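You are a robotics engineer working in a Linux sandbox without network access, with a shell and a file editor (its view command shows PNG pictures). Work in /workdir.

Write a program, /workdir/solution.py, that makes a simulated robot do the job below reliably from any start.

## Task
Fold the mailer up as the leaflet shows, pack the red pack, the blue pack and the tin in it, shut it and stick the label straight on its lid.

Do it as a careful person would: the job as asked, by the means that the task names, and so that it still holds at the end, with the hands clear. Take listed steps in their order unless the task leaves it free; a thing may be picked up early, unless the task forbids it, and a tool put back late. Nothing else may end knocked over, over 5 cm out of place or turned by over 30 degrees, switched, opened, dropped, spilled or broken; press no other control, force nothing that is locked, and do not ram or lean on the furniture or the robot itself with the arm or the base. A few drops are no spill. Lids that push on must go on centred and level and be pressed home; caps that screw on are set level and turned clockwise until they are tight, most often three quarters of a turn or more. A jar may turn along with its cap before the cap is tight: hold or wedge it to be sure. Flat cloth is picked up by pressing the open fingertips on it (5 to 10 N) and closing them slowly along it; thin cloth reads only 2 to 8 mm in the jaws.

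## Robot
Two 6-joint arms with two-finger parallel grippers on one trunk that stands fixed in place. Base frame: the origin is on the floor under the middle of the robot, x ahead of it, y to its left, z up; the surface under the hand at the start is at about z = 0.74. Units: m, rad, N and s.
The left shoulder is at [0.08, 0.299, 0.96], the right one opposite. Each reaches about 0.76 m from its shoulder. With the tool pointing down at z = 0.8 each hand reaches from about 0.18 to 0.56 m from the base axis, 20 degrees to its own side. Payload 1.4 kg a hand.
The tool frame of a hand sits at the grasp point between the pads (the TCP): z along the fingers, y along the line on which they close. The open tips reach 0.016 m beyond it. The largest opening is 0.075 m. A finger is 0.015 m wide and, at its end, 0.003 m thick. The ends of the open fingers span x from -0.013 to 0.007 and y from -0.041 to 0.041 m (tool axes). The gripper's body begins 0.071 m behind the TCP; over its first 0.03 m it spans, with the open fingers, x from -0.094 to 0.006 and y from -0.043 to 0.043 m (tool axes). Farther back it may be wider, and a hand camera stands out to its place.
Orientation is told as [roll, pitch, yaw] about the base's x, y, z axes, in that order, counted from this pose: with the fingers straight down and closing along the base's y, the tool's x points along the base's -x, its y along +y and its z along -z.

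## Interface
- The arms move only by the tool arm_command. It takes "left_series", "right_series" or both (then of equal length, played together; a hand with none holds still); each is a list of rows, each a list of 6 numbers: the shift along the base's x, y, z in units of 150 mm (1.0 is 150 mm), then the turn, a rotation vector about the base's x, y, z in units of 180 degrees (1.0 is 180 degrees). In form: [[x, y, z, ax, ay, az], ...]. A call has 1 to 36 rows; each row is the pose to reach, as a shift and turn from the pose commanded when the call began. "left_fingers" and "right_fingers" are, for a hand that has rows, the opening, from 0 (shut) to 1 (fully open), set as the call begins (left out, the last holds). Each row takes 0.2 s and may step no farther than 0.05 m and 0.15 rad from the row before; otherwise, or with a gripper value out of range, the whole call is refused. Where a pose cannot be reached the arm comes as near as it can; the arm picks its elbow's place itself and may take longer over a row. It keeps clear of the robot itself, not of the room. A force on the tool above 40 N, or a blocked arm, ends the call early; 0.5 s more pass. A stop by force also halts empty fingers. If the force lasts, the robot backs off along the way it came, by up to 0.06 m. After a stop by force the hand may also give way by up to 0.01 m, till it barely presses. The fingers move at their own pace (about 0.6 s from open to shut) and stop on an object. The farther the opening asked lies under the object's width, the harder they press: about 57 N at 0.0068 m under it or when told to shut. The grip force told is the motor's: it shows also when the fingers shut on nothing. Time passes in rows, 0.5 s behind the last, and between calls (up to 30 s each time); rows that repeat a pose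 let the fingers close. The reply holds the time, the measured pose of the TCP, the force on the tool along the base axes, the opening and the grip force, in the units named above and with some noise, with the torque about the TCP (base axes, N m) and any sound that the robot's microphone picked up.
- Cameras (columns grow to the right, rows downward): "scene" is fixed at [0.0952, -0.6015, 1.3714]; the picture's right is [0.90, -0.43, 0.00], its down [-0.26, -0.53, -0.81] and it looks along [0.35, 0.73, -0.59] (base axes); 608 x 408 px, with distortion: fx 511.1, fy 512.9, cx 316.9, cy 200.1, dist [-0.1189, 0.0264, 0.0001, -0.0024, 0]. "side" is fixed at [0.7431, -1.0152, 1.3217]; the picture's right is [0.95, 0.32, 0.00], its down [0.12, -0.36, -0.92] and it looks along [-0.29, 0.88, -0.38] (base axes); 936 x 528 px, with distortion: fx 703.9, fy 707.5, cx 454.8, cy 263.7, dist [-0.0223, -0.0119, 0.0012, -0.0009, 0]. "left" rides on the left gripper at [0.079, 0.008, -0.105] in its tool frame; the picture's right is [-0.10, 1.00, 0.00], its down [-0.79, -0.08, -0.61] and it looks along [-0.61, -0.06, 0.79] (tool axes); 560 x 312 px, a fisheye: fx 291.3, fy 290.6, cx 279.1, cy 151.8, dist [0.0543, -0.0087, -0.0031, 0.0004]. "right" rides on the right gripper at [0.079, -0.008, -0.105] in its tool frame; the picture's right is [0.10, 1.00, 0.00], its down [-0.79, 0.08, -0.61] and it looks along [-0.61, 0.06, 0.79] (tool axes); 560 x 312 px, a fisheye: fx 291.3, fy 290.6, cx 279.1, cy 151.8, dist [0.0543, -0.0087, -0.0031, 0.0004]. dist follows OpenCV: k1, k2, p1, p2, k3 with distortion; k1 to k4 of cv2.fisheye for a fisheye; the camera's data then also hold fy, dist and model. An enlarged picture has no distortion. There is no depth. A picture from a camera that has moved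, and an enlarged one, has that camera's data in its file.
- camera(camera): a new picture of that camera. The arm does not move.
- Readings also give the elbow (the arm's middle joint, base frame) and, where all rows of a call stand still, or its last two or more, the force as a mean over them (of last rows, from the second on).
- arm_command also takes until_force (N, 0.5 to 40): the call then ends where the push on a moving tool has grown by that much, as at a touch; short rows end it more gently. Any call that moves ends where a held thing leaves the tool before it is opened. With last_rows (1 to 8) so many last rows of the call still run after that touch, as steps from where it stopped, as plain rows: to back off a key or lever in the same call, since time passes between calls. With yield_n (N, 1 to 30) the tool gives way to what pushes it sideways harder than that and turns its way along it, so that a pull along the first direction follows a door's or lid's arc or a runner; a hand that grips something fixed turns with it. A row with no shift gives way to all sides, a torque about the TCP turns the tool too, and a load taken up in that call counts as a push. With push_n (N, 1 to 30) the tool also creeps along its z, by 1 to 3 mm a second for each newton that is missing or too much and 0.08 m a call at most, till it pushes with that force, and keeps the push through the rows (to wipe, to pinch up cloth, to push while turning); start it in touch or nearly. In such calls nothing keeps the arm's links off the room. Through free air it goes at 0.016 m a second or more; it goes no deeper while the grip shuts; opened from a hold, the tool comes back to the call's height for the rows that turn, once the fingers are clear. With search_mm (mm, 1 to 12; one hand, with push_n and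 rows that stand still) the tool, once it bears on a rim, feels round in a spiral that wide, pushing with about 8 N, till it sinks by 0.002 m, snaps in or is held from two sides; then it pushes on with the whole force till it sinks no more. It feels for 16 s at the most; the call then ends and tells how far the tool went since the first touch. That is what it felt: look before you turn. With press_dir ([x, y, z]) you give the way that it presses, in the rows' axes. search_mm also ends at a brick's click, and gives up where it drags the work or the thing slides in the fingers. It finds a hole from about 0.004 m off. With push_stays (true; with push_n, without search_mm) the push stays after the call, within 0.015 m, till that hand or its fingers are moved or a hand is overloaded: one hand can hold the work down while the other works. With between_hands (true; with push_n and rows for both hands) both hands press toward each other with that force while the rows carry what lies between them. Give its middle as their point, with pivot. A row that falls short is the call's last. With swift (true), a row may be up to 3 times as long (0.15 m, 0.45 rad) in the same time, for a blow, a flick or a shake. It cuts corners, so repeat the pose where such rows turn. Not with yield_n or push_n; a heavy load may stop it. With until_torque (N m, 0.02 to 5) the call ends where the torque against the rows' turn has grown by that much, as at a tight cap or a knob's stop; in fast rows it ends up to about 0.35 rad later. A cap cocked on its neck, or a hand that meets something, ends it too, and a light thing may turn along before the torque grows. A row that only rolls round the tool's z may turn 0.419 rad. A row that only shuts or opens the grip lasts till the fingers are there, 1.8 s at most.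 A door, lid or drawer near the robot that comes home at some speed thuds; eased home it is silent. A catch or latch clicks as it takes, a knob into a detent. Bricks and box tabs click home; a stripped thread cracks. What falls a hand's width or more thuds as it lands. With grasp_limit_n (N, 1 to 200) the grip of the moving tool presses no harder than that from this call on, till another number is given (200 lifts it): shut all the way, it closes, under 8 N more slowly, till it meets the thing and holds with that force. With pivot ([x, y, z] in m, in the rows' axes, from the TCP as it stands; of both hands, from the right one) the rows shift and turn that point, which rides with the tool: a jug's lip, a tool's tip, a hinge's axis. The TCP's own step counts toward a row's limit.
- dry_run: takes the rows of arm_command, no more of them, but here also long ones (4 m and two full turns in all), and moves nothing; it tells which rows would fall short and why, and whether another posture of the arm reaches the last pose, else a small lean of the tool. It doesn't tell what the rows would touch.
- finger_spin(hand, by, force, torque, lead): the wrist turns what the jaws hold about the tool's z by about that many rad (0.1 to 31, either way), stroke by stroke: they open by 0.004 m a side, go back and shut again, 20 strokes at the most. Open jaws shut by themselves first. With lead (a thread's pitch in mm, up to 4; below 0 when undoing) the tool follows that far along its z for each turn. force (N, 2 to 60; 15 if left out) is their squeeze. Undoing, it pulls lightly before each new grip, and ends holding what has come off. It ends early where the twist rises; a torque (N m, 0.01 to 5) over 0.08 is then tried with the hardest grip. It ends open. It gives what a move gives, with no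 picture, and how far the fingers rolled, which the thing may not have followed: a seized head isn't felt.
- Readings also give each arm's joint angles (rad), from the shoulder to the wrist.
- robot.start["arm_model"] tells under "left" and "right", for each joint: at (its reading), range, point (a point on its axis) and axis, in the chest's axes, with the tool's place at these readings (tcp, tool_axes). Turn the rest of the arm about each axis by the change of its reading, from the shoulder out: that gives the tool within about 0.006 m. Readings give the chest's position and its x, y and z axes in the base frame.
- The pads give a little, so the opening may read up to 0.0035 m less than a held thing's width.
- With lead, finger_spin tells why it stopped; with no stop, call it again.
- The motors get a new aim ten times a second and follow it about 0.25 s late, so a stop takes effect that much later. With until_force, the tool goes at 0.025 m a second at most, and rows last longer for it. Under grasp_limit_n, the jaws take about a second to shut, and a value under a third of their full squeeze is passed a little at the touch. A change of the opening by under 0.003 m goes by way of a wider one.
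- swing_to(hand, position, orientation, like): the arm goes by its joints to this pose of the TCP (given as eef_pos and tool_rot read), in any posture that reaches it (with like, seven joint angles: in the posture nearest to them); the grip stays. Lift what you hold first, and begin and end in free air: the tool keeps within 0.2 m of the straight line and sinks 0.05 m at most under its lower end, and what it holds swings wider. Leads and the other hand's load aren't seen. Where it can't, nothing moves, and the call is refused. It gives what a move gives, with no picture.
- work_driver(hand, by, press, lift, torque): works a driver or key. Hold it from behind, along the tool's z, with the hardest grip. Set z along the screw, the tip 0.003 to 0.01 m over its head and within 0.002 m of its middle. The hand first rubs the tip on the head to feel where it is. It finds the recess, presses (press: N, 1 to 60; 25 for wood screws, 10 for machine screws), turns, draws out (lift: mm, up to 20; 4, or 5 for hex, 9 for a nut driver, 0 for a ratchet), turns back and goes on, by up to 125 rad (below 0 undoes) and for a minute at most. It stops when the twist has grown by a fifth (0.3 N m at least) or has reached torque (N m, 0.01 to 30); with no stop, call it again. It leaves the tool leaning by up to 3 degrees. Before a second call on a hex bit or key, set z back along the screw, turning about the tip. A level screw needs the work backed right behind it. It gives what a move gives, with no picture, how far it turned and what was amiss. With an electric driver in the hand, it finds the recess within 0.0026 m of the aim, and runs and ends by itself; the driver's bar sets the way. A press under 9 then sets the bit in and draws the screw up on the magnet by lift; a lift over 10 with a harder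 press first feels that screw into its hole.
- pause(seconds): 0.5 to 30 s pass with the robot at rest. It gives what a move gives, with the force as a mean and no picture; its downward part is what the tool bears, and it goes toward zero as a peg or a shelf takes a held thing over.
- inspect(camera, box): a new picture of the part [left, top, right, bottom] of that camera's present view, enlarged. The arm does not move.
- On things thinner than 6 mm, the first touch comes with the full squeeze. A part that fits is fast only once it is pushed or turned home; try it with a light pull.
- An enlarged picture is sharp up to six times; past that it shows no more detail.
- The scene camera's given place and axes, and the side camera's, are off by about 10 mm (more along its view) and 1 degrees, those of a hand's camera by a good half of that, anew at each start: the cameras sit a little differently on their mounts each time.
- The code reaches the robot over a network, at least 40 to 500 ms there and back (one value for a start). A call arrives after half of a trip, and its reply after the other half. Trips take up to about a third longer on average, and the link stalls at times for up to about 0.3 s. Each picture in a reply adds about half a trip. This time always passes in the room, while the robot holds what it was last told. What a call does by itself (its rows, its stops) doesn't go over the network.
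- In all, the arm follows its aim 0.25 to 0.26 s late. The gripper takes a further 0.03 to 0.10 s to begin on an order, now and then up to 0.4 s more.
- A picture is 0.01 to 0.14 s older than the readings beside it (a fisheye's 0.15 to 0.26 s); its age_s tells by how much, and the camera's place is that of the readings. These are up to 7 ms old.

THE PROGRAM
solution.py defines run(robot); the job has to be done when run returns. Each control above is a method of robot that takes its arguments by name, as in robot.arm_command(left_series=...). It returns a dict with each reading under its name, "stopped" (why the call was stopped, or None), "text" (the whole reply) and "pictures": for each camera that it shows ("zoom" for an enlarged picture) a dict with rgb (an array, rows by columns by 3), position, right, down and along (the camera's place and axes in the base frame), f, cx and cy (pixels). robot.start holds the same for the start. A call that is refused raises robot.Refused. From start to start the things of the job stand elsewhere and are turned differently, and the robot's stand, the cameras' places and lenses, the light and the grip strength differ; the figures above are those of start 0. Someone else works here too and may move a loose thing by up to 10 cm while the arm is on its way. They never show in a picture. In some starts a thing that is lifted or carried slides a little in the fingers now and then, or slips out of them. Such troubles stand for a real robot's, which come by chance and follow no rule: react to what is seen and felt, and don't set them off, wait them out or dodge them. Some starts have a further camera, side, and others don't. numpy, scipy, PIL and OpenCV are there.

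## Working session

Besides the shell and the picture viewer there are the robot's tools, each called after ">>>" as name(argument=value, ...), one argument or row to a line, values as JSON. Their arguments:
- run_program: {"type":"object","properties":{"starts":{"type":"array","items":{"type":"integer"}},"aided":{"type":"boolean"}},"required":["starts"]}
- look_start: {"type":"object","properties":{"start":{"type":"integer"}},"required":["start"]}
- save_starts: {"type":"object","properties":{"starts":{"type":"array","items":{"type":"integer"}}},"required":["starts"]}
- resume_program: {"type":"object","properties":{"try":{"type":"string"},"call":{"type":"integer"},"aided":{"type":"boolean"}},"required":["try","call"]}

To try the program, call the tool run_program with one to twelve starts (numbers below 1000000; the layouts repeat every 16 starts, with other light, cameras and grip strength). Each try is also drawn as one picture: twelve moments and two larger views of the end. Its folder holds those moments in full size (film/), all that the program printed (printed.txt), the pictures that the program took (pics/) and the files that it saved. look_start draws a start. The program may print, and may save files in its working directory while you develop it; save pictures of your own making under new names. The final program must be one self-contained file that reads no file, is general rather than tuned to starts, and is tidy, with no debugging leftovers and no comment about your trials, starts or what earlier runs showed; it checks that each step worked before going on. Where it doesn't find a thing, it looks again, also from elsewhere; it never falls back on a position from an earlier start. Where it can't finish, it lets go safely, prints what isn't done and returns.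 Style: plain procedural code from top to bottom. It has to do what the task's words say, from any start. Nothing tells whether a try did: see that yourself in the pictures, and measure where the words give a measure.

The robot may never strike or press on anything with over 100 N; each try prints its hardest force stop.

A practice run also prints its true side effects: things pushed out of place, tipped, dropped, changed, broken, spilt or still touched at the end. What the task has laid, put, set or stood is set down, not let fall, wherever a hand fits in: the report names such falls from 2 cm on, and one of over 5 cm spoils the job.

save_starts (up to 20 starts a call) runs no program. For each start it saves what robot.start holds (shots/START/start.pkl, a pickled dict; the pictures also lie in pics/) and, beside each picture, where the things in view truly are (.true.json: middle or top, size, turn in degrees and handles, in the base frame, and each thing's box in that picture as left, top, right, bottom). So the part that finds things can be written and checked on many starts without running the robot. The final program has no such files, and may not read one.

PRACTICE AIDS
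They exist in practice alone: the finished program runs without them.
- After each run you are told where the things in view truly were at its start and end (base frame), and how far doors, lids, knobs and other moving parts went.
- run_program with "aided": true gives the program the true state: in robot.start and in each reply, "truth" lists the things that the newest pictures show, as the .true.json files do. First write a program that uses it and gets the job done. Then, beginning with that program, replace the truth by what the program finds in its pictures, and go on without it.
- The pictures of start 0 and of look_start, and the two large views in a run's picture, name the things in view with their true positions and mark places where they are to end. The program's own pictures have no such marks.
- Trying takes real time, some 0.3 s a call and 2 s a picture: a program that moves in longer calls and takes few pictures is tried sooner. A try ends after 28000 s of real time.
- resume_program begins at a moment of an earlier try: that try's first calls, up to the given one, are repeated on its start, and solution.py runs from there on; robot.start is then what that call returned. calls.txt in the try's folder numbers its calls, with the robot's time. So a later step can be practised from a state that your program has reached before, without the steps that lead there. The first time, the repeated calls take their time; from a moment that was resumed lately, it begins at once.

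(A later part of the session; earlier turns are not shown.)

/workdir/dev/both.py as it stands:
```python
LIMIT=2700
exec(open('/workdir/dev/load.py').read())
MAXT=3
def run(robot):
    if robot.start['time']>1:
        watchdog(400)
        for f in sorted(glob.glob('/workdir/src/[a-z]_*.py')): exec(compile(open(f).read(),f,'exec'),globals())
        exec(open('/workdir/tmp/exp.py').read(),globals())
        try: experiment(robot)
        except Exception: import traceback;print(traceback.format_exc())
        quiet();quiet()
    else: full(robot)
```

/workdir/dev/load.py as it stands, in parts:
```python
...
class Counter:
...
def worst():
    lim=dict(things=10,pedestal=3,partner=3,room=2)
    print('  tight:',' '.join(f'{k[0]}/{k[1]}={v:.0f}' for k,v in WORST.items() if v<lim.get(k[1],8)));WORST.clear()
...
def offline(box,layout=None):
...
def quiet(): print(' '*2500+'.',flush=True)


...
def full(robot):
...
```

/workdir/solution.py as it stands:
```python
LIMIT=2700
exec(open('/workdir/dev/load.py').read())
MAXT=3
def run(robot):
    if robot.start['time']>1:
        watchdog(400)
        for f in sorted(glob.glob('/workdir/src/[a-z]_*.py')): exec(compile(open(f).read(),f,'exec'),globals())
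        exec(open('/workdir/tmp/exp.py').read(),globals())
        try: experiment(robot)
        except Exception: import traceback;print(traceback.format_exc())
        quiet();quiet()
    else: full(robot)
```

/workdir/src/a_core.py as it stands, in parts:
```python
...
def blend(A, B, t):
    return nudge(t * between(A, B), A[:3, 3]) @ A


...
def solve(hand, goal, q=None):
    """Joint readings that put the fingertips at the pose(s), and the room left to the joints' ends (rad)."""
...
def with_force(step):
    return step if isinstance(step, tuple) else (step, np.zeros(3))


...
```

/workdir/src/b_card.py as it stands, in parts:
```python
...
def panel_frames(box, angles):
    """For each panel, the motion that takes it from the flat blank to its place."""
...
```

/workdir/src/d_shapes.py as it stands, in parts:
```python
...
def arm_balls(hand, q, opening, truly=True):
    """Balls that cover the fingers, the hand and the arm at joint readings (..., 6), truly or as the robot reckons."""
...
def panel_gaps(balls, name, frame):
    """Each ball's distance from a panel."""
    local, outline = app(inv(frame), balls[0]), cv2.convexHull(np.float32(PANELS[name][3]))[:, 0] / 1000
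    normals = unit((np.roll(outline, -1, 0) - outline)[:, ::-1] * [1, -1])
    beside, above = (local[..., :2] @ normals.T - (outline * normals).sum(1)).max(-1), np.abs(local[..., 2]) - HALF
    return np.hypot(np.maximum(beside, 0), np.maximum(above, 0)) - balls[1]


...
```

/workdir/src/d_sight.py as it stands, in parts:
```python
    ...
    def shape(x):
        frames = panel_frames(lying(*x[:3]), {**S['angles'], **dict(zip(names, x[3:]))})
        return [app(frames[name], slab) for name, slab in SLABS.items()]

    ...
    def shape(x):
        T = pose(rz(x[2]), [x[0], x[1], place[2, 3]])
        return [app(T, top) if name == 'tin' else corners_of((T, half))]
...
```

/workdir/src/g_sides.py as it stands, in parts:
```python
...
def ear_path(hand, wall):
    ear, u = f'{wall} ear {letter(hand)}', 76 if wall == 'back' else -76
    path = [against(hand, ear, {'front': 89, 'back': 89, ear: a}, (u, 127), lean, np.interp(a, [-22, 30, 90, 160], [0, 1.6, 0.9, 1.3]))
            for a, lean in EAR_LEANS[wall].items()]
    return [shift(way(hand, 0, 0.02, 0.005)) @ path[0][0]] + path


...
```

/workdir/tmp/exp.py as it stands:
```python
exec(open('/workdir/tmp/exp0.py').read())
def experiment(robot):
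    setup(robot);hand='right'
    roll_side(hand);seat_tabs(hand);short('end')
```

```bash
cd /workdir && ./show | tail -n +5 | sed 's/front ear R: [0-9.]*, //; s/back ear R: [0-9.]*, //'
```

```text
 roll r at [-7.7 -82.1 24.1] aim [-10 -86 19.] F [-0 -1 2.] box d(-16 8 -0.2) {back: 82, outer R: 88, top R: 80, inner R: 68}
 righted 8.9 23.1 box d(-17 5 -0.6) {back: 83, top R: 70, inner R: 110}
 pinched 9.1 24.1 r at [-8.8 -93.5 24 ] aim [-10 -92 14.] F [-3 -1 24.] box d(-17 5 -0.6) {back: 83, top R: 75, inner R: 105}
 [call 226] {heard: click, click}
 righted 9.4 7.8 box d(-16 3 -0.9) z742 tilt 1 {back: 83, top R: 81, inner R: 100}
end w30.5 g 0.1 r at [-40.7 -93.3 89.5] aim [-38 -92 95.] F [1 1 -1.] {front: 89.7, outer R: 89.6, top R: 79.6, inner R: 99.6, wing R: 3.4, back: (84.1)} click, click
07:58
```

```bash
cd /workdir && cat >> dev/load.py <<'E'

def batch(robot,primaries=2):
    """dev: later starts only fill a slot while a first one is still running"""
    d='/workdir/tmp/live/';first=len(glob.glob(d+'*'))<primaries;me=d+str(os.getpid())+os.path.basename(os.getcwd());open(me+('.run' if first else '.fill'),'w')
    if not first:
        plain=Counter.__getattr__
        def g(s,k):
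            if not glob.glob(d+'*.run'): print('FILLER ENDS');worst();quiet();quiet();raise SystemExit
            return plain(s,k)
        Counter.__getattr__=g
    try: full(robot)
    finally:
        if first: os.rename(me+'.run',me+'.done')
E
cat > devsol <<'E'
#!/bin/bash
rm -rf /workdir/tmp/live; mkdir -p /workdir/tmp/live
sed "s/else: full(robot)/else: batch(robot)/; s/^MAXT=3/MAXT=${1:-3}/" /workdir/dev/both.py > /workdir/solution.py
E
cat off; ./off 9 13 2>&1 | cut -c1-600; ./devsol 4
```

```text
#!/bin/bash
./all16 tmp/f2.py "$@" | grep -v "label contrast\|on lid" | tr '\n' ';' | sed 's/LAYOUT/\nL/g; s/plan //g; s/ hold//g; s/right/R/g; s/left/L/g'

L 9; round L 20 [47.2 4.5 -132. ] [38. -0. .]; back L 14 [38 0 0] [40 0 -6] [40 0 -6] [40 0 -6]; front L 19 [40 0 -6] [40 0 6] [40 0 6] [42 0 6]; side L 20 [42 0 6] [42 0 6]; side R 20 [42 0 6] [42 0 6]; wing R 20 [42 0 6] [42 0 0]; roomiest wing R -4; wing L 2 [42 0 0] [40 2 6]; roomiest label R -4; tight: tuck l/pedestal=-4 label r/room=0 label r/feeder=-4; sim 689 cpu 35;
L 13; round L 20 [46.3 .2 -17.68] [38.5 12.5 6. ]; aside red pack [0.46 .41]; back L 10 [38 12 6] [40 15 0] [40 15 0] [45 12 6]; front L 11 [45 12 6] [38 5 6] [40 10 0] [43 10 -6]; side L 18 [43 10 -6] [43 15 6]; side R 18 [43 15 6] [47 10 18]; wing R 19 [47 10 18] [47 7 12]; roomiest wing R -2; wing L 1 [47 7 12] [40 2 12]; roomiest label R -2; tight: round r/feeder=1 back first l/blue pack=5 front second l/blue pack=6 tuck l/pedestal=0 label r/feeder=-4 stick r/room=0; sim 680 cpu 34;
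```

>>> run_program(
  starts=[17,29,22],
  aided=true,
)

```text
start 17: the program ran to its end; ended at 681 s after 379 calls; force stops 0; side effects: none; picture: runs/085_start17/film.png
truly, at the start (base frame, m): mailer middle [0.291, -0.079, 0.741], turned -107.0 degrees; red pack middle [0.423, 0.197, 0.751], turned 165.0 degrees; mailer inside top [0.294, -0.08, 0.743], turned -107.0 degrees; blue pack middle [0.357, 0.346, 0.751], turned 80.0 degrees; tin middle [0.229, 0.23, 0.75], turned -37.0 degrees; label middle [0.417, -0.337, 0.815], turned -81.0 degrees; mailer back wall middle [0.372, -0.105, 0.741], turned to -0.0 degrees (shut 90.0, open 0.0); mailer right outer wall middle [0.253, -0.198, 0.741], turned to -0.0 degrees (shut 90.0, open 0.0); mailer right back ear middle [0.336, -0.216, 0.741], turned to 0.0 degrees (shut 90.0, open 0.0); mailer right wall top middle [0.244, -0.229, 0.741], turned to 0.0 degrees (shut 90.0, open 0.0); mailer front wall middle [0.209, -0.054, 0.741], turned to 0.0 degrees (shut 90.0, open 0.0); mailer right front ear middle [0.175, -0.166, 0.741], turned to -0.0 degrees (shut 90.0, open 0.0); mailer right inner wall middle [0.234, -0.26, 0.741], turned to 0.0 degrees (shut 90.0, open 0.0); mailer lid middle [0.452, -0.13, 0.741], turned to -0.0 degrees (shut 90.0, open 0.0); mailer right lid wing middle [0.422, -0.231, 0.741], turned to 0.0 degrees (shut 90.0, open 0.0); mailer left inner wall middle [0.347, 0.101, 0.741], turned to 0.0 degrees (shut 90.0, open 0.0)
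truly, at the end (base frame, m): mailer middle [0.376, 0.107, 0.741], turned -89.0 degrees; red pack middle [0.537, 0.177, 0.751], turned -179.0 degrees; mailer inside top [0.38, 0.107, 0.743], turned -89.0 degrees; blue pack middle [0.519, 0.269, 0.751], turned 1.0 degrees; tin middle [0.229, 0.23, 0.75], turned -37.0 degrees; label middle [0.417, -0.337, 0.815], turned -81.0 degrees; mailer right lid wing middle [0.447, 0.002, 0.855], turned to 1.4 degrees (shut 90.0, open 0.0); mailer right inner wall middle [0.378, -0.009, 0.812], turned to 69.9 degrees (shut 90.0, open 0.0); mailer left lid wing middle [0.443, 0.214, 0.855], turned to 0.1 degrees (shut 90.0, open 0.0); mailer right wall top middle [0.378, -0.028, 0.789], turned to 15.8 degrees (shut 90.0, open 0.0); mailer tuck flap middle [0.454, 0.108, 0.933], turned to -0.0 degrees (shut 90.0, open 0.0); mailer left front ear middle [0.312, 0.223, 0.769], turned to -2.1 degrees (shut 90.0, open 0.0); mailer right back ear middle [0.413, 0.014, 0.772], turned to 89.0 degrees (shut 90.0, open 0.0); mailer right outer wall middle [0.378, -0.008, 0.764], turned to 49.7 degrees (shut 90.0, open 0.0); mailer lid middle [0.445, 0.108, 0.854], turned to 0.6 degrees (shut 90.0, open 0.0); mailer left inner wall middle [0.373, 0.296, 0.744], turned to 0.9 degrees (shut 90.0, open 0.0)
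truly, parts that move: mailer back wall turns from 90 (shut) to 0 (open) degrees: -0 at the start, -0.1 to 144.6 on the way, 83.2 at the end; mailer right outer wall turns from 90 (shut) to 0 (open) degrees: -0 at the start, -0 to 90.5 on the way, 49.7 at the end; mailer right back ear turns from 90 (shut) to 0 (open) degrees: 0 at the start, -20.4 to 158.8 on the way, 89 at the end; mailer right wall top turns from 90 (shut) to 0 (open) degrees: 0 at the start, -7.4 to 97.5 on the way, 15.8 at the end; mailer front wall turns from 90 (shut) to 0 (open) degrees: 0 at the start, -0.2 to 141.8 on the way, 80.8 at the end; mailer right front ear turns from 90 (shut) to 0 (open) degrees: -0 at the start, -15.1 to 162.1 on the way, 90.6 at the end; mailer right inner wall turns from 90 (shut) to 0 (open) degrees: 0 at the start, 0 to 124.2 on the way, 69.9 at the end; mailer lid turns from 90 (shut) to 0 (open) degrees: -0 at the start, -1.7 to 16.6 on the way, 0.6 at the end
                                                                                                                                                                                                                                                                                                                                                                                                                                                                                                                                                                                                                                                                                                                                                                                                                                                                                                                                                                                                                                                                                                                                                                                                                                                                                                                                                                                                                                                                     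                                                                                                                                                                                                                                                                                                                                                                                                                                                                                                                                                                                                                                                                                                                                                                                                                                                                                                                                                                                                                                                                                                                             .

start 29: the program ran to its end; ended at 664 s after 358 calls; force stops 0; side effects: none; picture: runs/085_start29/film.png
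truly, at the start (base frame, m): mailer middle [0.463, 0.002, 0.741], turned -108.0 degrees; red pack middle [0.392, 0.255, 0.751], turned -168.0 degrees; mailer inside top [0.467, 0.001, 0.743], turned -108.0 degrees; blue pack middle [0.532, 0.354, 0.751], turned -139.0 degrees; tin middle [0.651, 0.321, 0.75], turned -114.0 degrees; label middle [0.44, -0.282, 0.815], turned -96.0 degrees; mailer left front ear middle [0.419, 0.139, 0.741], turned to -0.0 degrees (shut 90.0, open 0.0); mailer right front ear middle [0.348, -0.084, 0.741], turned to -0.0 degrees (shut 90.0, open 0.0); mailer left inner wall middle [0.521, 0.182, 0.741], turned to 0.0 degrees (shut 90.0, open 0.0); mailer left wall top middle [0.511, 0.152, 0.741], turned to 0.0 degrees (shut 90.0, open 0.0); mailer left outer wall middle [0.501, 0.121, 0.741], turned to -0.0 degrees (shut 90.0, open 0.0); mailer front wall middle [0.382, 0.028, 0.741], turned to 0.0 degrees (shut 90.0, open 0.0); mailer right wall top middle [0.416, -0.148, 0.741], turned to 0.0 degrees (shut 90.0, open 0.0); mailer right outer wall middle [0.425, -0.117, 0.741], turned to -0.0 degrees (shut 90.0, open 0.0); mailer right inner wall middle [0.406, -0.178, 0.741], turned to 0.0 degrees (shut 90.0, open 0.0); mailer left back ear middle [0.579, 0.088, 0.741], turned to 0.0 degrees (shut 90.0, open 0.0)
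truly, at the end (base frame, m): mailer middle [0.424, 0.153, 0.741], turned -84.0 degrees; red pack middle [0.652, 0.411, 0.751], turned 180.0 degrees; mailer inside top [0.428, 0.153, 0.743], turned -84.0 degrees; blue pack middle [0.532, 0.331, 0.751], turned -137.0 degrees; tin middle [0.651, 0.321, 0.75], turned -114.0 degrees; label middle [0.44, -0.282, 0.815], turned -96.0 degrees; mailer left lid wing middle [0.48, 0.265, 0.855], turned to 0.0 degrees (shut 90.0, open 0.0); mailer right lid wing middle [0.502, 0.055, 0.855], turned to 1.0 degrees (shut 90.0, open 0.0); mailer right inner wall middle [0.436, 0.034, 0.814], turned to 71.9 degrees (shut 90.0, open 0.0); mailer tuck flap middle [0.5, 0.161, 0.934], turned to -0.0 degrees (shut 90.0, open 0.0); mailer right wall top middle [0.438, 0.018, 0.789], turned to 7.6 degrees (shut 90.0, open 0.0); mailer left front ear middle [0.35, 0.263, 0.769], turned to -2.2 degrees (shut 90.0, open 0.0); mailer lid middle [0.491, 0.16, 0.854], turned to -1.1 degrees (shut 90.0, open 0.0); mailer left back ear middle [0.471, 0.276, 0.769], turned to -1.8 degrees (shut 90.0, open 0.0); mailer left wall top middle [0.407, 0.309, 0.743], turned to 1.3 degrees (shut 90.0, open 0.0); mailer left inner wall middle [0.404, 0.341, 0.744], turned to 1.0 degrees (shut 90.0, open 0.0)
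truly, parts that move: mailer left front ear turns from 90 (shut) to 0 (open) degrees: -0 at the start, -14.8 to 44.4 on the way, -2.2 at the end; mailer right front ear turns from 90 (shut) to 0 (open) degrees: -0 at the start, -14.7 to 161.7 on the way, 89.9 at the end; mailer left inner wall turns from 90 (shut) to 0 (open) degrees: 0 at the start, 0 to 3.2 on the way, 1 at the end; mailer left wall top turns from 90 (shut) to 0 (open) degrees: 0 at the start, -0.9 to 2.4 on the way, 1.3 at the end; mailer left outer wall turns from 90 (shut) to 0 (open) degrees: -0 at the start, -4.9 to 2.6 on the way, 0.9 at the end; mailer front wall turns from 90 (shut) to 0 (open) degrees: 0 at the start, 0 to 142.7 on the way, 81.5 at the end; mailer right wall top turns from 90 (shut) to 0 (open) degrees: 0 at the start, -10.9 to 97.7 on the way, 7.6 at the end; mailer right outer wall turns from 90 (shut) to 0 (open) degrees: -0 at the start, -1.6 to 90.4 on the way, 49.5 at the end
                                                                                                                                                                                                                                                                                                                                                                                                                                                                                                                                                                                                                                                                                                                                                                                                                                                                                                                                                                                                                                                                                                                                                                                                                                                                                                                                                                                                                                                               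                                                                                                                                                                                                                                                                                                                                                                                                                                                                                                                                                                                                                                                                                                                                                                                                                                                                                                                                                                                                                                                                                                                                   .

start 22: the program ran to its end; ended at 679 s after 323 calls; force stops 0; side effects: mailer front is still touched; picture: runs/085_start22/film.png
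truly, at the start (base frame, m): mailer middle [0.294, 0.041, 0.741], turned -55.0 degrees; red pack middle [0.397, 0.419, 0.751], turned -160.0 degrees; mailer inside top [0.297, 0.043, 0.743], turned -55.0 degrees; blue pack middle [0.29, 0.331, 0.751], turned -40.0 degrees; tin middle [0.496, 0.39, 0.75], turned 23.0 degrees; label middle [0.25, -0.307, 0.815], turned -77.0 degrees; mailer front wall middle [0.224, -0.007, 0.741], turned to 0.0 degrees (shut 90.0, open 0.0); mailer right front ear middle [0.291, -0.103, 0.741], turned to -0.0 degrees (shut 90.0, open 0.0); mailer right outer wall middle [0.365, -0.062, 0.741], turned to -0.0 degrees (shut 90.0, open 0.0); mailer back wall middle [0.365, 0.09, 0.741], turned to -0.0 degrees (shut 90.0, open 0.0); mailer left front ear middle [0.158, 0.09, 0.741], turned to -0.0 degrees (shut 90.0, open 0.0); mailer left outer wall middle [0.223, 0.144, 0.741], turned to -0.0 degrees (shut 90.0, open 0.0); mailer right wall top middle [0.383, -0.089, 0.741], turned to 0.0 degrees (shut 90.0, open 0.0); mailer right back ear middle [0.43, -0.008, 0.741], turned to 0.0 degrees (shut 90.0, open 0.0); mailer left wall top middle [0.205, 0.17, 0.741], turned to 0.0 degrees (shut 90.0, open 0.0); mailer left back ear middle [0.297, 0.185, 0.741], turned to 0.0 degrees (shut 90.0, open 0.0)
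truly, at the end (base frame, m): mailer middle [0.389, 0.069, 0.741], turned -85.0 degrees; red pack middle [0.397, 0.419, 0.751], turned -160.0 degrees; mailer inside top [0.393, 0.069, 0.743], turned -85.0 degrees; blue pack middle [0.559, 0.313, 0.751], turned -1.0 degrees; tin middle [0.496, 0.39, 0.75], turned 23.0 degrees; label middle [0.25, -0.307, 0.815], turned -77.0 degrees; mailer front wall middle [0.333, 0.064, 0.77], turned to 90.1 degrees (shut 90.0, open 0.0); mailer right inner wall middle [0.396, -0.02, 0.772], turned to 101.2 degrees (shut 90.0, open 0.0); mailer right outer wall middle [0.397, -0.027, 0.771], turned to 89.6 degrees (shut 90.0, open 0.0); mailer right wall top middle [0.396, -0.024, 0.8], turned to 77.9 degrees (shut 90.0, open 0.0); mailer left wall top middle [0.379, 0.201, 0.789], turned to 53.6 degrees (shut 90.0, open 0.0); mailer right back ear middle [0.43, -0.021, 0.771], turned to 89.5 degrees (shut 90.0, open 0.0); mailer left outer wall middle [0.38, 0.183, 0.764], turned to 49.6 degrees (shut 90.0, open 0.0); mailer left inner wall middle [0.38, 0.179, 0.812], turned to 33.5 degrees (shut 90.0, open 0.0); mailer left front ear middle [0.35, 0.159, 0.769], turned to 89.1 degrees (shut 90.0, open 0.0); mailer back wall middle [0.448, 0.073, 0.771], turned to 85.8 degrees (shut 90.0, open 0.0)
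truly, parts that move: mailer front wall turns from 90 (shut) to 0 (open) degrees: 0 at the start, 0 to 142.7 on the way, 90.1 at the end; mailer right front ear turns from 90 (shut) to 0 (open) degrees: -0 at the start, -14.6 to 161.2 on the way, 89.5 at the end; mailer right outer wall turns from 90 (shut) to 0 (open) degrees: -0 at the start, -1 to 90.4 on the way, 89.6 at the end; mailer back wall turns from 90 (shut) to 0 (open) degrees: -0 at the start, -0.2 to 145.5 on the way, 85.8 at the end; mailer left front ear turns from 90 (shut) to 0 (open) degrees: -0 at the start, -2.4 to 159.3 on the way, 89.1 at the end; mailer left outer wall turns from 90 (shut) to 0 (open) degrees: -0 at the start, -6.1 to 90.6 on the way, 49.6 at the end; mailer right wall top turns from 90 (shut) to 0 (open) degrees: 0 at the start, -0.3 to 79.9 on the way, 77.9 at the end; mailer right back ear turns from 90 (shut) to 0 (open) degrees: 0 at the start, -16.3 to 130.6 on the way, 89.5 at the end
                                                                                                                                                                                                                                                                                                                                                                                                                                                                                                                                                                                                                                                                                                                                                                                                                                                                                                                                                                                                                                                                                                                                                                                                                                                                                                                                                                                                                                                       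                                                                                                                                                                                                                                                                                                                                                                                                                                                                                                                                                                                                                                                                                                                                                                                                                                                                                                                                                                                                                                                                                                                                           .
```

```bash
cd /workdir && ./brief 085
```

```text
== 085_start17
[45 269] [173 177] [189 190] [197 195] [169 169] [194 194] [207 207] [168 168] [143 142] [215 216] [181 180] [156 157] [138 137] [160 160] [;<survey 53 88s>
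gauge [-6.93 -4.68 -1.24]; seen label [4.6 -0.5 14.2];edge 0.17500000000000002 foot 0.6100000000000005; wall 0.43500000000000005 0.28918606;<find_wares 58 96s>
 round right 15 [28.3 -8.14 -18.24] [33 2.5 0 ]; seen red [-0.3 2.4 0.6]; aside red [0.52 0.35]; seen blue [-0.9 2.4 0.7]; aside blue [0.52 0.26];o94[1.6 -1.4 0.7] 0.95;o108[1.8 -1.3 0.5] 0.95;o122[2.1 -1.8 0.4] 0.94; back right -2 [33 1 -4] [33 2 0] [35 0 0] [45 0 12]; pressed r at [-30.7 -46.9 44 ] aim [-25 -45 42] F [-0 -2 11]l at [26.4 112.4 34.4] aim [32 122 22] F [-1 1 10] box d(-10 -1 -5.4) {back:145;o166[1.1 -1.8 0.8] 0.93;<raise_wall_back 166 287s>
 front left 10 [45 -1 13] [39 7 6] [39 7 6] [39 7 6]; seen red [1.3 -1.2 0.2]; aside red [0.53 0.17];o214[0.5 -0.6 1.1] 0.92;<raise_wall_front 214 385s>
 side left 18 [39 7 6] [37 10 0];o223[0.6 1.4 0.2] 0.92;o235[0.1 2.5 0.1] 0.93; ear seen beR 0.33 0.16; ear seen feR 0.29 0.12;<earsR 235 439s>
 righted 18.8 49.7 box d(5 5 1.0) {back:86 top R:94 inner R:68}; [call 246] {right hand out of reach approached as far as the arm can:"row 1 (row 1:the arm cant take that pose from this posture; short by ;o256[1 -10 0.7] 0.94;Trouble:the right wall did not lock; at side roll call 256 l at [-49.5 177.8 198.1] aim [-49 177 198] F [1 -0 -2] r at [46.2 -175 199.2] aim [48 -174 198] F [-3 -1 -1];o261[0.9 -2.6 0.6] 0.95; side left 19 [37 10 0] [37 10 0];o270[0.7 -2.4 0 ] 0.95;o276[0.4 -1.4 0.2] 0.94;<earsR 276 505s>
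 righted 50.8 57.9 box d(9 10 3.3) z745 tilt 2 {back:92 top R:-6 inner R:123};o297[0.6 -9 0.2] 0.93;Trouble:the right wall did not lock; at side roll call 297 l at [-48.5 176.5 199.9] aim [-49 174 198] F [0 -1 0] r at [43.2 -178.1 198.3] aim [45 -178 198] F [-2 -1 0];o302[0.7 -2.8 0.2] 0.94; side left 19 [37 10 1] [37 10 1];o311[0.4 -2.2 0.4] 0.94;o317[0.1 -2 0.7] 0.94;<earsR 317 573s>
 righted 51.5 57.9 box d(6 6 2.6) z745 tilt 2 {back:92 top R:-2 inner R:119};o338[0.4 -9.9 0.6] 0.93;Trouble:the right wall did not lock; at side roll call 338 l at [-46.7 176.8 199.1] aim [-46 176 198] F [-1 1 -1] r at [43.5 -177.1 199.3] aim [45 -176 198] F [-4 -2 -1];o343[0.7 -3.3 0.7] 0.94; side left 19 [37 10 1] [37 10 0];o351[0.4 -1.9 -0.4] 0.94;o357[0 -2.4 -0.2] 0.94;<earsR 357 641s>
 righted 56.1 57.3 box d(4 7 1.7) {back:83 top R:16 inner R:98};o378[0.4 -9.2 0.5] 0.93;Trouble:the right wall did not lock; at side roll call 378 l at [-50.2 178 200.4] aim [-49 177 198] F [-1 -1 -1] r at [48.2 -174.5 199 ] aim [49 -174 198] F [-3 -1 -0];<back_off 379 679s>
Not done:lock the right side lock the left side the wares fold the left wing fold the right wing shut the lid stick the label on press the l; tight:back first r/feeder=0 ber/partner=1;08:14;
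== 085_start22
[206 211] [179 179] [204 205] [173 171] [177 178] [185 185] [149 145] [207 206] [301 301] [310 310] [226 229] [188 188] [179 178] [207 207] ;<survey 53 97s>
gauge [4.44 1.76 0.68]; seen label [-0.4 1.7 0.3];edge 0.18500000000000003 foot 0.6500000000000006; wall 0.4980000000000001 0.24377944;<find_wares 58 105s>
 round left 34 [29.67 4.5 35.28] [33 7.5 6 ]; seen blue [1 0.4 -0.5]; aside blue [0.56 0.32];o83[0.6 0.9 -0 ] 0.97;o97[-0.1 -0.5 0 ] 0.97; back left 17 [33 8 11] [33 7 6] [33 7 6] [39 7 -6];o140[-0.3 0.8 0.2] 0.97;<raise_wall_back 140 276s>
 front left 18 [39 8 -6] [39 10 18] [39 10 12] [39 10 12];o178[0.5 1.4 -0.6] 0.97;<raise_wall_front 178 367s>
 side left 19 [39 10 14] [37 12 6];o187[0.2 2.4 0 ] 0.97;o200[0.6 2.7 -0.1] 0.97; ear seen beR 0.48 0.26; ear seen feR 0.12 0.46;o209[0.2 2.7 -0.6] 0.97; ear seen beR 0.49 0.26; ear seen feR 0.4 0.2;<earsR 209 455s>
 righted 8.9 21.8 box d(-6 -12 -2.4) {back:81 top R:66 inner R:114}; righted 8.7 29.1 box d(-5 -14 -3.0) tilt 1 {back:82 top R:69 inner R:111}; righted 8.9 24.3 box d(-5 -14 -3.0) tilt 1 {back:83 top R:71 inner R:109}; righted 8.9 16.6 box d(-6 -15 -3.0) tilt 1 {back:83 top R:70 inner R:110}; righted 9.1 13.5 box d(-6 -16 -3.3) tilt 1 {back:83 top R:71 inner R:109}; righted 8.9 22.1 box d(-5 -17 -3.3) tilt 1 {back:83 top R:71 inner R:109}; righted 8.9 23.0 box d(-5 -17 -3.3) z743 tilt 1 {back:83 top R:74 inner R:106}; righted 9.1 18.2 box d(-4 -18 -2.9) tilt 1 {back:83 top R:77 inner R:103}; [call 251] {heard:click click}; righted 9.1 21.8 box d(-3 -19 -3.0) tilt 1 {back:83 inner R:100};o262[0.4 0.3 -0.2] 0.98;<close_side_right 262 556s>
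 side right 19 [37 12 6] [39 7 6];o272[-0.6 1 -0.5] 0.96;OBS 282 feerr [0.3 1.6 -0.5] 0.96 backEL=92/nan back=85/83 frontEL=92/90; ear seen beL 0.09 0.12; ear seen feL 0.16 0.09;<earsL 282 610s>
 righted 18.8 44.0 box d(-0 -8 -1.1) {top L:95 inner L:67 back:86};o303[1.7 2 -0.4] 0.98;Trouble:the left wall did not lock; at side roll call 303 l at [-38.2 175.8 198.8] aim [-38 175 198] F [-0 1 -1] r at [29.6 -174.1 197.7] aim [31 -173 199] F [-3 -1 -1];o308[1.7 2.1 -0.3] 0.98; side right 20 [39 8 5] [39 8 5];o316[2.1 3.8 -1.2] 0.98;o319[2.1 4.2 -1.1] 0.98;<earsL 319 669s>
FILLER ENDS; tight:round l/leaflet=3 back carry r/room=2 ber/partner=2;08:14;
== 085_start29
[210 211] [229 230] [195 194] [215 215] [248 237] [230 229] [232 232] [308 308] [218 217] [231 231] [236 236] [216 216] [264 267] [216 216] ;<survey 53 94s>
gauge [-7.13 -2.56 -0.04]; seen label [-0.3 0.2 0 ];edge 0.3300000000000002 foot 0.8400000000000007; wall 0.4920000000000001 0.33820346;<find_wares 58 102s>
 round left 20 [45.54 0.17 -17.72] [37.5 12.5 6 ]; seen red [0.3 1.4 -0.6]; aside red [0.65 0.41];o83[-0.3 -0.7 0.2] 0.98;o97[-0.3 -0.4 0.1] 0.98;o111[-0.5 -1.2 0.3] 0.98; back left 1 [38 13 2] [40 15 0] [40 15 0] [44 12 6];o154[-0 1.3 -0.1] 0.98;<raise_wall_back 154 275s>
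 front left 12 [43 11 6] [38 12 6] [40 12 6] [42 15 6];o191[-0.8 0.8 -0.2] 0.98;<raise_wall_front 191 362s>
 side left 8 [41 15 9] [42 15 6];o200[0.4 1.4 -0.5] 0.99;o213[1.5 2.2 -0.2] 0.99; ear seen beR 0.46 0.19; ear seen feR 0.35 0.15;<earsR 213 419s>
 righted 19.0 50.4 box d(4 0 0.8) {back:86 top R:96 inner R:66};o234[0.5 -3.7 0.5] 0.98;Trouble:the right wall did not lock; at side roll call 234 l at [-32.2 160.6 201.8] aim [-31 159 198] F [-1 -1 0] r at [11.5 -228.7 197.5] aim [11 -228 198] F [-1 0 -0];o239[0.6 -3.3 0.3] 0.98; side left 19 [41 15 6] [42 15 6];o248[0.7 -2.7 -0.6] 0.98;o254[0.5 -1.1 -0.6] 0.98;<earsR 254 486s>
 righted 50.0 51.7 box d(7 5 1.3) z743 tilt 1 {back:92 top R:-8 inner R:125};o275[1 -3 -0.1] 0.98;Trouble:the right wall did not lock; at side roll call 275 l at [-35.4 154.2 201.7] aim [-33 152 198] F [1 -1 0] r at [6.7 -236.5 195.9] aim [6 -235 198] F [-3 0 0];o280[1 -2.6 -0 ] 0.98; side left 20 [42 15 7] [42 15 7];o289[1.2 -2.3 -0.6] 0.99;o295[0.9 -0.9 0.4] 0.98;<earsR 295 555s>
 righted 54.5 54.9 box d(7 3 2.0) z743 tilt 1 {back:92 top R:-1 inner R:118};o316[0.3 -2.1 -0.2] 0.98;Trouble:the right wall did not lock; at side roll call 316 l at [-33.4 153 200.2] aim [-30 152 198] F [1 0 1] r at [2.3 -237.8 197.9] aim [3 -236 198] F [-2 0 -0];o321[0.6 -1.8 -0.1] 0.98; side left 18 [42 15 8] [42 15 6];o330[1.2 -1.9 -0.2] 0.99;o336[0.6 -0.1 -0.1] 0.98;<earsR 336 622s>
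 righted 51.2 56.5 box d(10 1 2.6) z745 tilt 2 {back:92 top R:-4 inner R:121};o357[0.3 -3.1 0.2] 0.98;Trouble:the right wall did not lock; at side roll call 357 l at [-35.7 156 201.5] aim [-34 155 198] F [0 -1 -0] r at [8.4 -233.3 198.8] aim [8 -232 198] F [-2 -0 -1];<back_off 358 661s>
Not done:lock the right side lock the left side the wares fold the left wing fold the right wing shut the lid stick the label on press the l; tight:round r/feeder=1 back first l/room=0 back first l/blue=-11;08:14;
```

```bash
cd /workdir && ./log 900 085_start29 | grep "wedge\|  *roll [rl]" | sed -n 6,10p| cut -c1-200;  ./log 900 085_start22 | grep -A9 "take err" | head -9 | cut -c1-200; ./log 900 085_start22 | grep "pinched\| ear l" | cut -c1-150;  ./log 900 085_start17 | grep " ear r" | cut -c1-150; ./log 900 085_start29 | grep " ear r" | cut -c1-150; python3 - <<'E'
import cv2,numpy as np
a=cv2.imread('runs/085_start29/myfilm0.jpg');b=cv2.imread('runs/085_start17/myfilm0.jpg')
cv2.imwrite('tmp/a.jpg',np.vstack([a[:a.shape[0]//2,:1200],b[:b.shape[0]//2,:1200]]))
E
```

```text
 before wedge r at [-10.5 -199.3 7.7] aim [-10 -200 8] F [-2 -1 2] box d(5 5 0.7) {outer R:50 top R:55 inner R:33}
 wedged r at [-15.3 -110.7 96.1] aim [-10 -120 93] F [-3 -1 0] box d(5 5 0.7) {outer R:50 top R:55 inner R:33}
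 roll r at [-13.7 -75 53.3] aim [-10 -79 51] F [-2 -3 1] box d(5 5 0.6) {back:85 outer R:72 top R:57 inner R:34}
 roll r at [-12.9 -74.7 35.7] aim [-10 -86 40] F [-4 -3 2] box d(5 5 0.6) {back:92 outer R:80 top R:15 inner R:103}
 roll r at [-9.5 -70.9 38.9] aim [-10 -86 19] F [-1 -5 5] box d(7 5 1.6) z743 tilt 1 {back:92 outer R:82 top R:-10 inner R:126}
OBS 187 take err [0.2 2.4 0 ] 0.97 backEL=-2/-2 back=78/78 backER=-3/nan frontEL=-1/-2 front=91/90 frontER=-3/nan
 ear r at [41.9 -66.2 19.8] aim [40 -62 20] F [-1 -4 -0] box d(4 3 3.9) {front:91 back:78 feL:-2 feR:-1 beR:131 wing R:2}
 ear r at [-56 -73.6 9.2] aim [-38 -62 20] F [-1 -5 2] box d(3 2 3.6) {front:91 back:76 feL:-2 top L:1 feR:42 beR:74}
OBS 200 nudge err [0.6 2.7 -0.1] 0.97 backEL=-3/-2 back=88/86 backER=92/nan frontEL=-1/-2 front=90/90 frontER=92/nan
 ear seen beR 0.48 0.26
 ear seen feR 0.12 0.46
 ear r at [-40 -61.7 19 ] aim [-38 -62 20] F [1 0 -0] box d(-3 -8 -0.5) {front:90 back:86 feL:-2 top L:1 feR:161 beR:74}
OBS 209 nudge err [0.2 2.7 -0.6] 0.97 backEL=-3/-2 back=88/86 backER=92/nan frontEL=-1/-2 front=89/90 frontER=92/91
 ear seen beR 0.49 0.26
 pinched 8.7 20.8 r at [-12.3 -98.3 23.1] aim [-10 -92 14] F [-4 -4 24] box d(-6 -12 -2.4) {back:82 top R:65 inner R:115}
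 pinched 8.7 28.6 r at [-9.7 -99.5 23.4] aim [-10 -92 14] F [-2 -3 24] box d(-5 -14 -3.0) {back:82 top R:69 inner R:111}
 pinched 8.9 23.6 r at [-8.5 -99.6 23.4] aim [-10 -92 14] F [-2 -3 25] box d(-5 -14 -3.0) {back:83 top R:71 inner R:109}
 pinched 9.1 16.9 r at [-7.3 -100.9 22.9] aim [-10 -92 14] F [-3 -3 24] box d(-6 -15 -3.0) {back:83 top R:71 inner R:109}
 pinched 9.3 15.5 r at [-6.7 -101.8 21.2] aim [-10 -92 14] F [-2 -4 22] box d(-6 -16 -3.3) {back:83 top R:72 inner R:108}
 pinched 8.9 21.5 r at [-11.1 -102.6 19.5] aim [-10 -92 14] F [-2 -3 24] box d(-5 -17 -3.3) {back:83 top R:72 inner R:108}
 pinched 8.9 23.1 r at [-10.4 -103.4 17.3] aim [-10 -92 14] F [-2 -4 23] box d(-5 -17 -3.3) {back:83 top R:74 inner R:106}
 pinched 9.1 18.6 r at [-14 -103.7 17.5] aim [-10 -92 14] F [-2 -3 23] box d(-4 -18 -3.0) {back:83 top R:78 inner R:103}
 ear l at [39.9 65.9 19.1] aim [40 62 20] F [-2 1 0] box d(-2 -7 -0.5) {front:90 back:83 beL:159 outer L:1 top L:1 top R:78 inner R:101}
 ear l at [-39.5 64.1 17.5] aim [-39 63 20] F [-0 1 1] box d(-2 -7 -0.5) {front:90 feL:159 beL:89 outer L:1 top L:1 inner L:1 top R:78 inner R:101 bac
 ear r at [40.9 -69.3 19 ] aim [40 -62 20] F [-2 -2 0] box d(3 3 0.6) {front:90 back:75 lid:4 feL:-2 beR:159 top R:1}
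 ear r at [-43.1 -63.6 16.8] aim [-39 -63 20] F [1 -0 1] box d(3 3 0.6) {front:90 back:74 feL:-2 top L:1 feR:162 beR:89 top R:1 inner R:1}
 ear r at [41 -68.6 19.2] aim [40 -62 20] F [-2 -2 1] box d(6 -3 -0.0) {front:91 back:74 feL:-2 feR:-1 beR:155 wing R:-1}
 ear r at [-39.5 -63.6 18.8] aim [-39 -63 20] F [1 -1 0] box d(7 -2 0.6) {front:91 back:74 feL:-2 top L:1 feR:162 beR:88}
```

View /workdir/tmp/a.jpg

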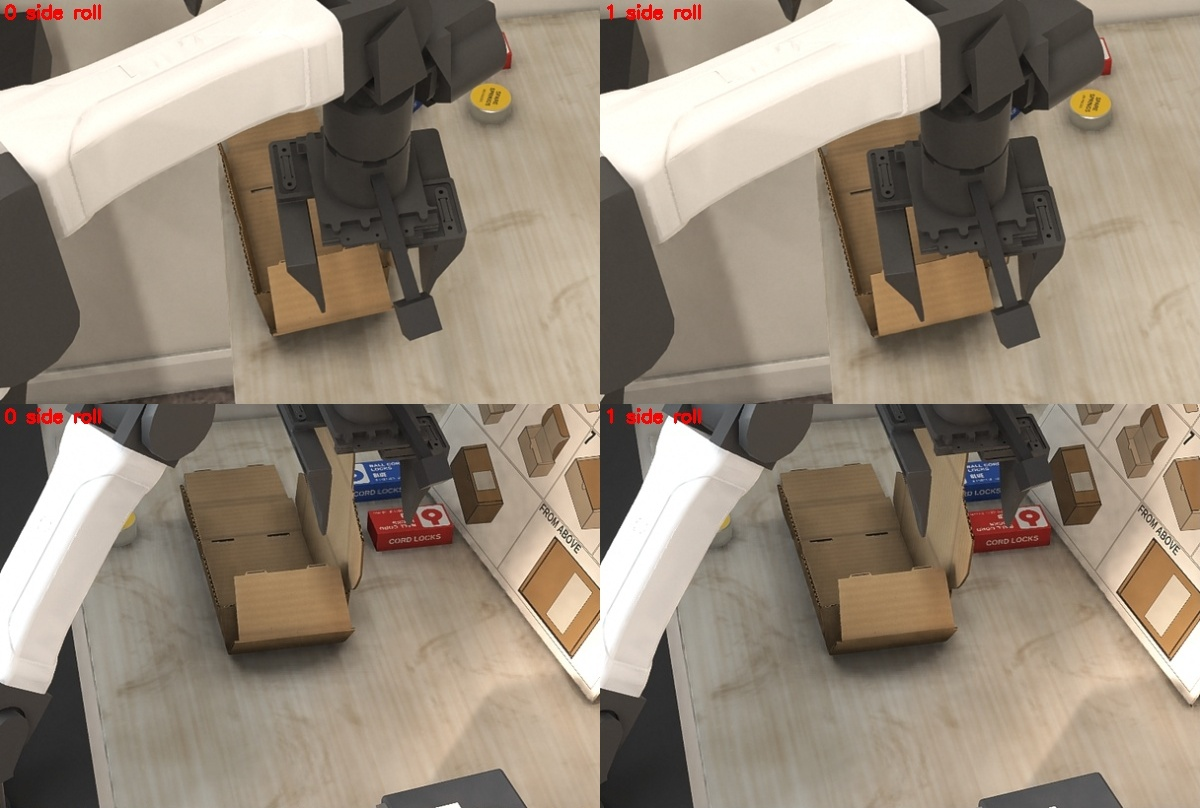

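```bash
cd /workdir && cat > tmp/q.py <<'E'
exec(open('/workdir/dev/load.py').read())
offline((.38,.1,6),10);h='right'
def gaps(P,back,n=4):
    T=[blend(a,b,k/n) for a,b in zip(P,P[1:]) for k in range(n)]+[P[-1]]
    q,r=solve(h,T);B=arm_balls(h,q,0);F=panel_frames(S['box'],dict(front=90,back=back))
    g=np.min([panel_gaps(B,n,F[n]) for n in('wing R','lid','tuck')],0)
    return g.min(1)*1000,g.argmin(1)
S['angles'].update(front=90,back=78)
P=[with_force(s)[0] for s in ear_path(h,'back')]
for T in P: print(app(inv(S['box']),T[:3,3])*1000)
for back in(74,79,86,90,95):
    g,i=gaps(P,back);print(back,g.round().astype(int))
print(i)
E
python3 tmp/q.py; for r in 076_start20 085_start22; do python3 - <<E
import re
L=open('runs/$r/calls.txt').read().splitlines()
print(len(L),L[0][:200])
E
done; ls runs/085_start22/pics | sed -n '/^18[0-9]\|^19[0-9]\|^20[0]/p' | grep png | tr '\n' ' '
```

```text
[  76.38 -141.81   24.16]
[  76.38 -121.81   19.16]
[  45.92 -126.03   19.69]
[  30.39 -115.68   19.96]
[ 22.35 -98.07  20.1 ]
[ 23.92 -80.53  20.07]
[ 30.32 -69.72  19.96]
[ 39.96 -61.93  19.79]
74 [35 30 25 20 15 19 22 23 25 26 27 28 31 33 34 36 41 35 32 36 41 42 42 42 41 40 38 38 36]
79 [34 29 24 19 14 17 20 24 25 24 25 27 28 27 29 31 34 25 22 26 30 33 36 37 37 36 35 33 32]
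86 [37 32 27 23 18 18 19 21 25 24 22 23 26 22 20 22 25 11  8 10 14 17 21 23 27 27 28 27 26]
90 [39 35 30 26 22 20 20 21 23 23 22 21 22 22 17 16 19  3 -1  1  5  8 11 13 17 17 18 19 20]
95 [44 40 36 32 28 25 23 22 23 21 21 20 19 16 17 12 11 -2 -9 -9 -7 -4 -2  0  4  4  5  6  7]
[58 58 58 58 58 58 58 58 58 58 58 61 61 61 64 64 64 22 22 50 50 50 62 62 62 62 62 62 62]
323 1 0.2 s camera
323 1 0.2 s camera
```

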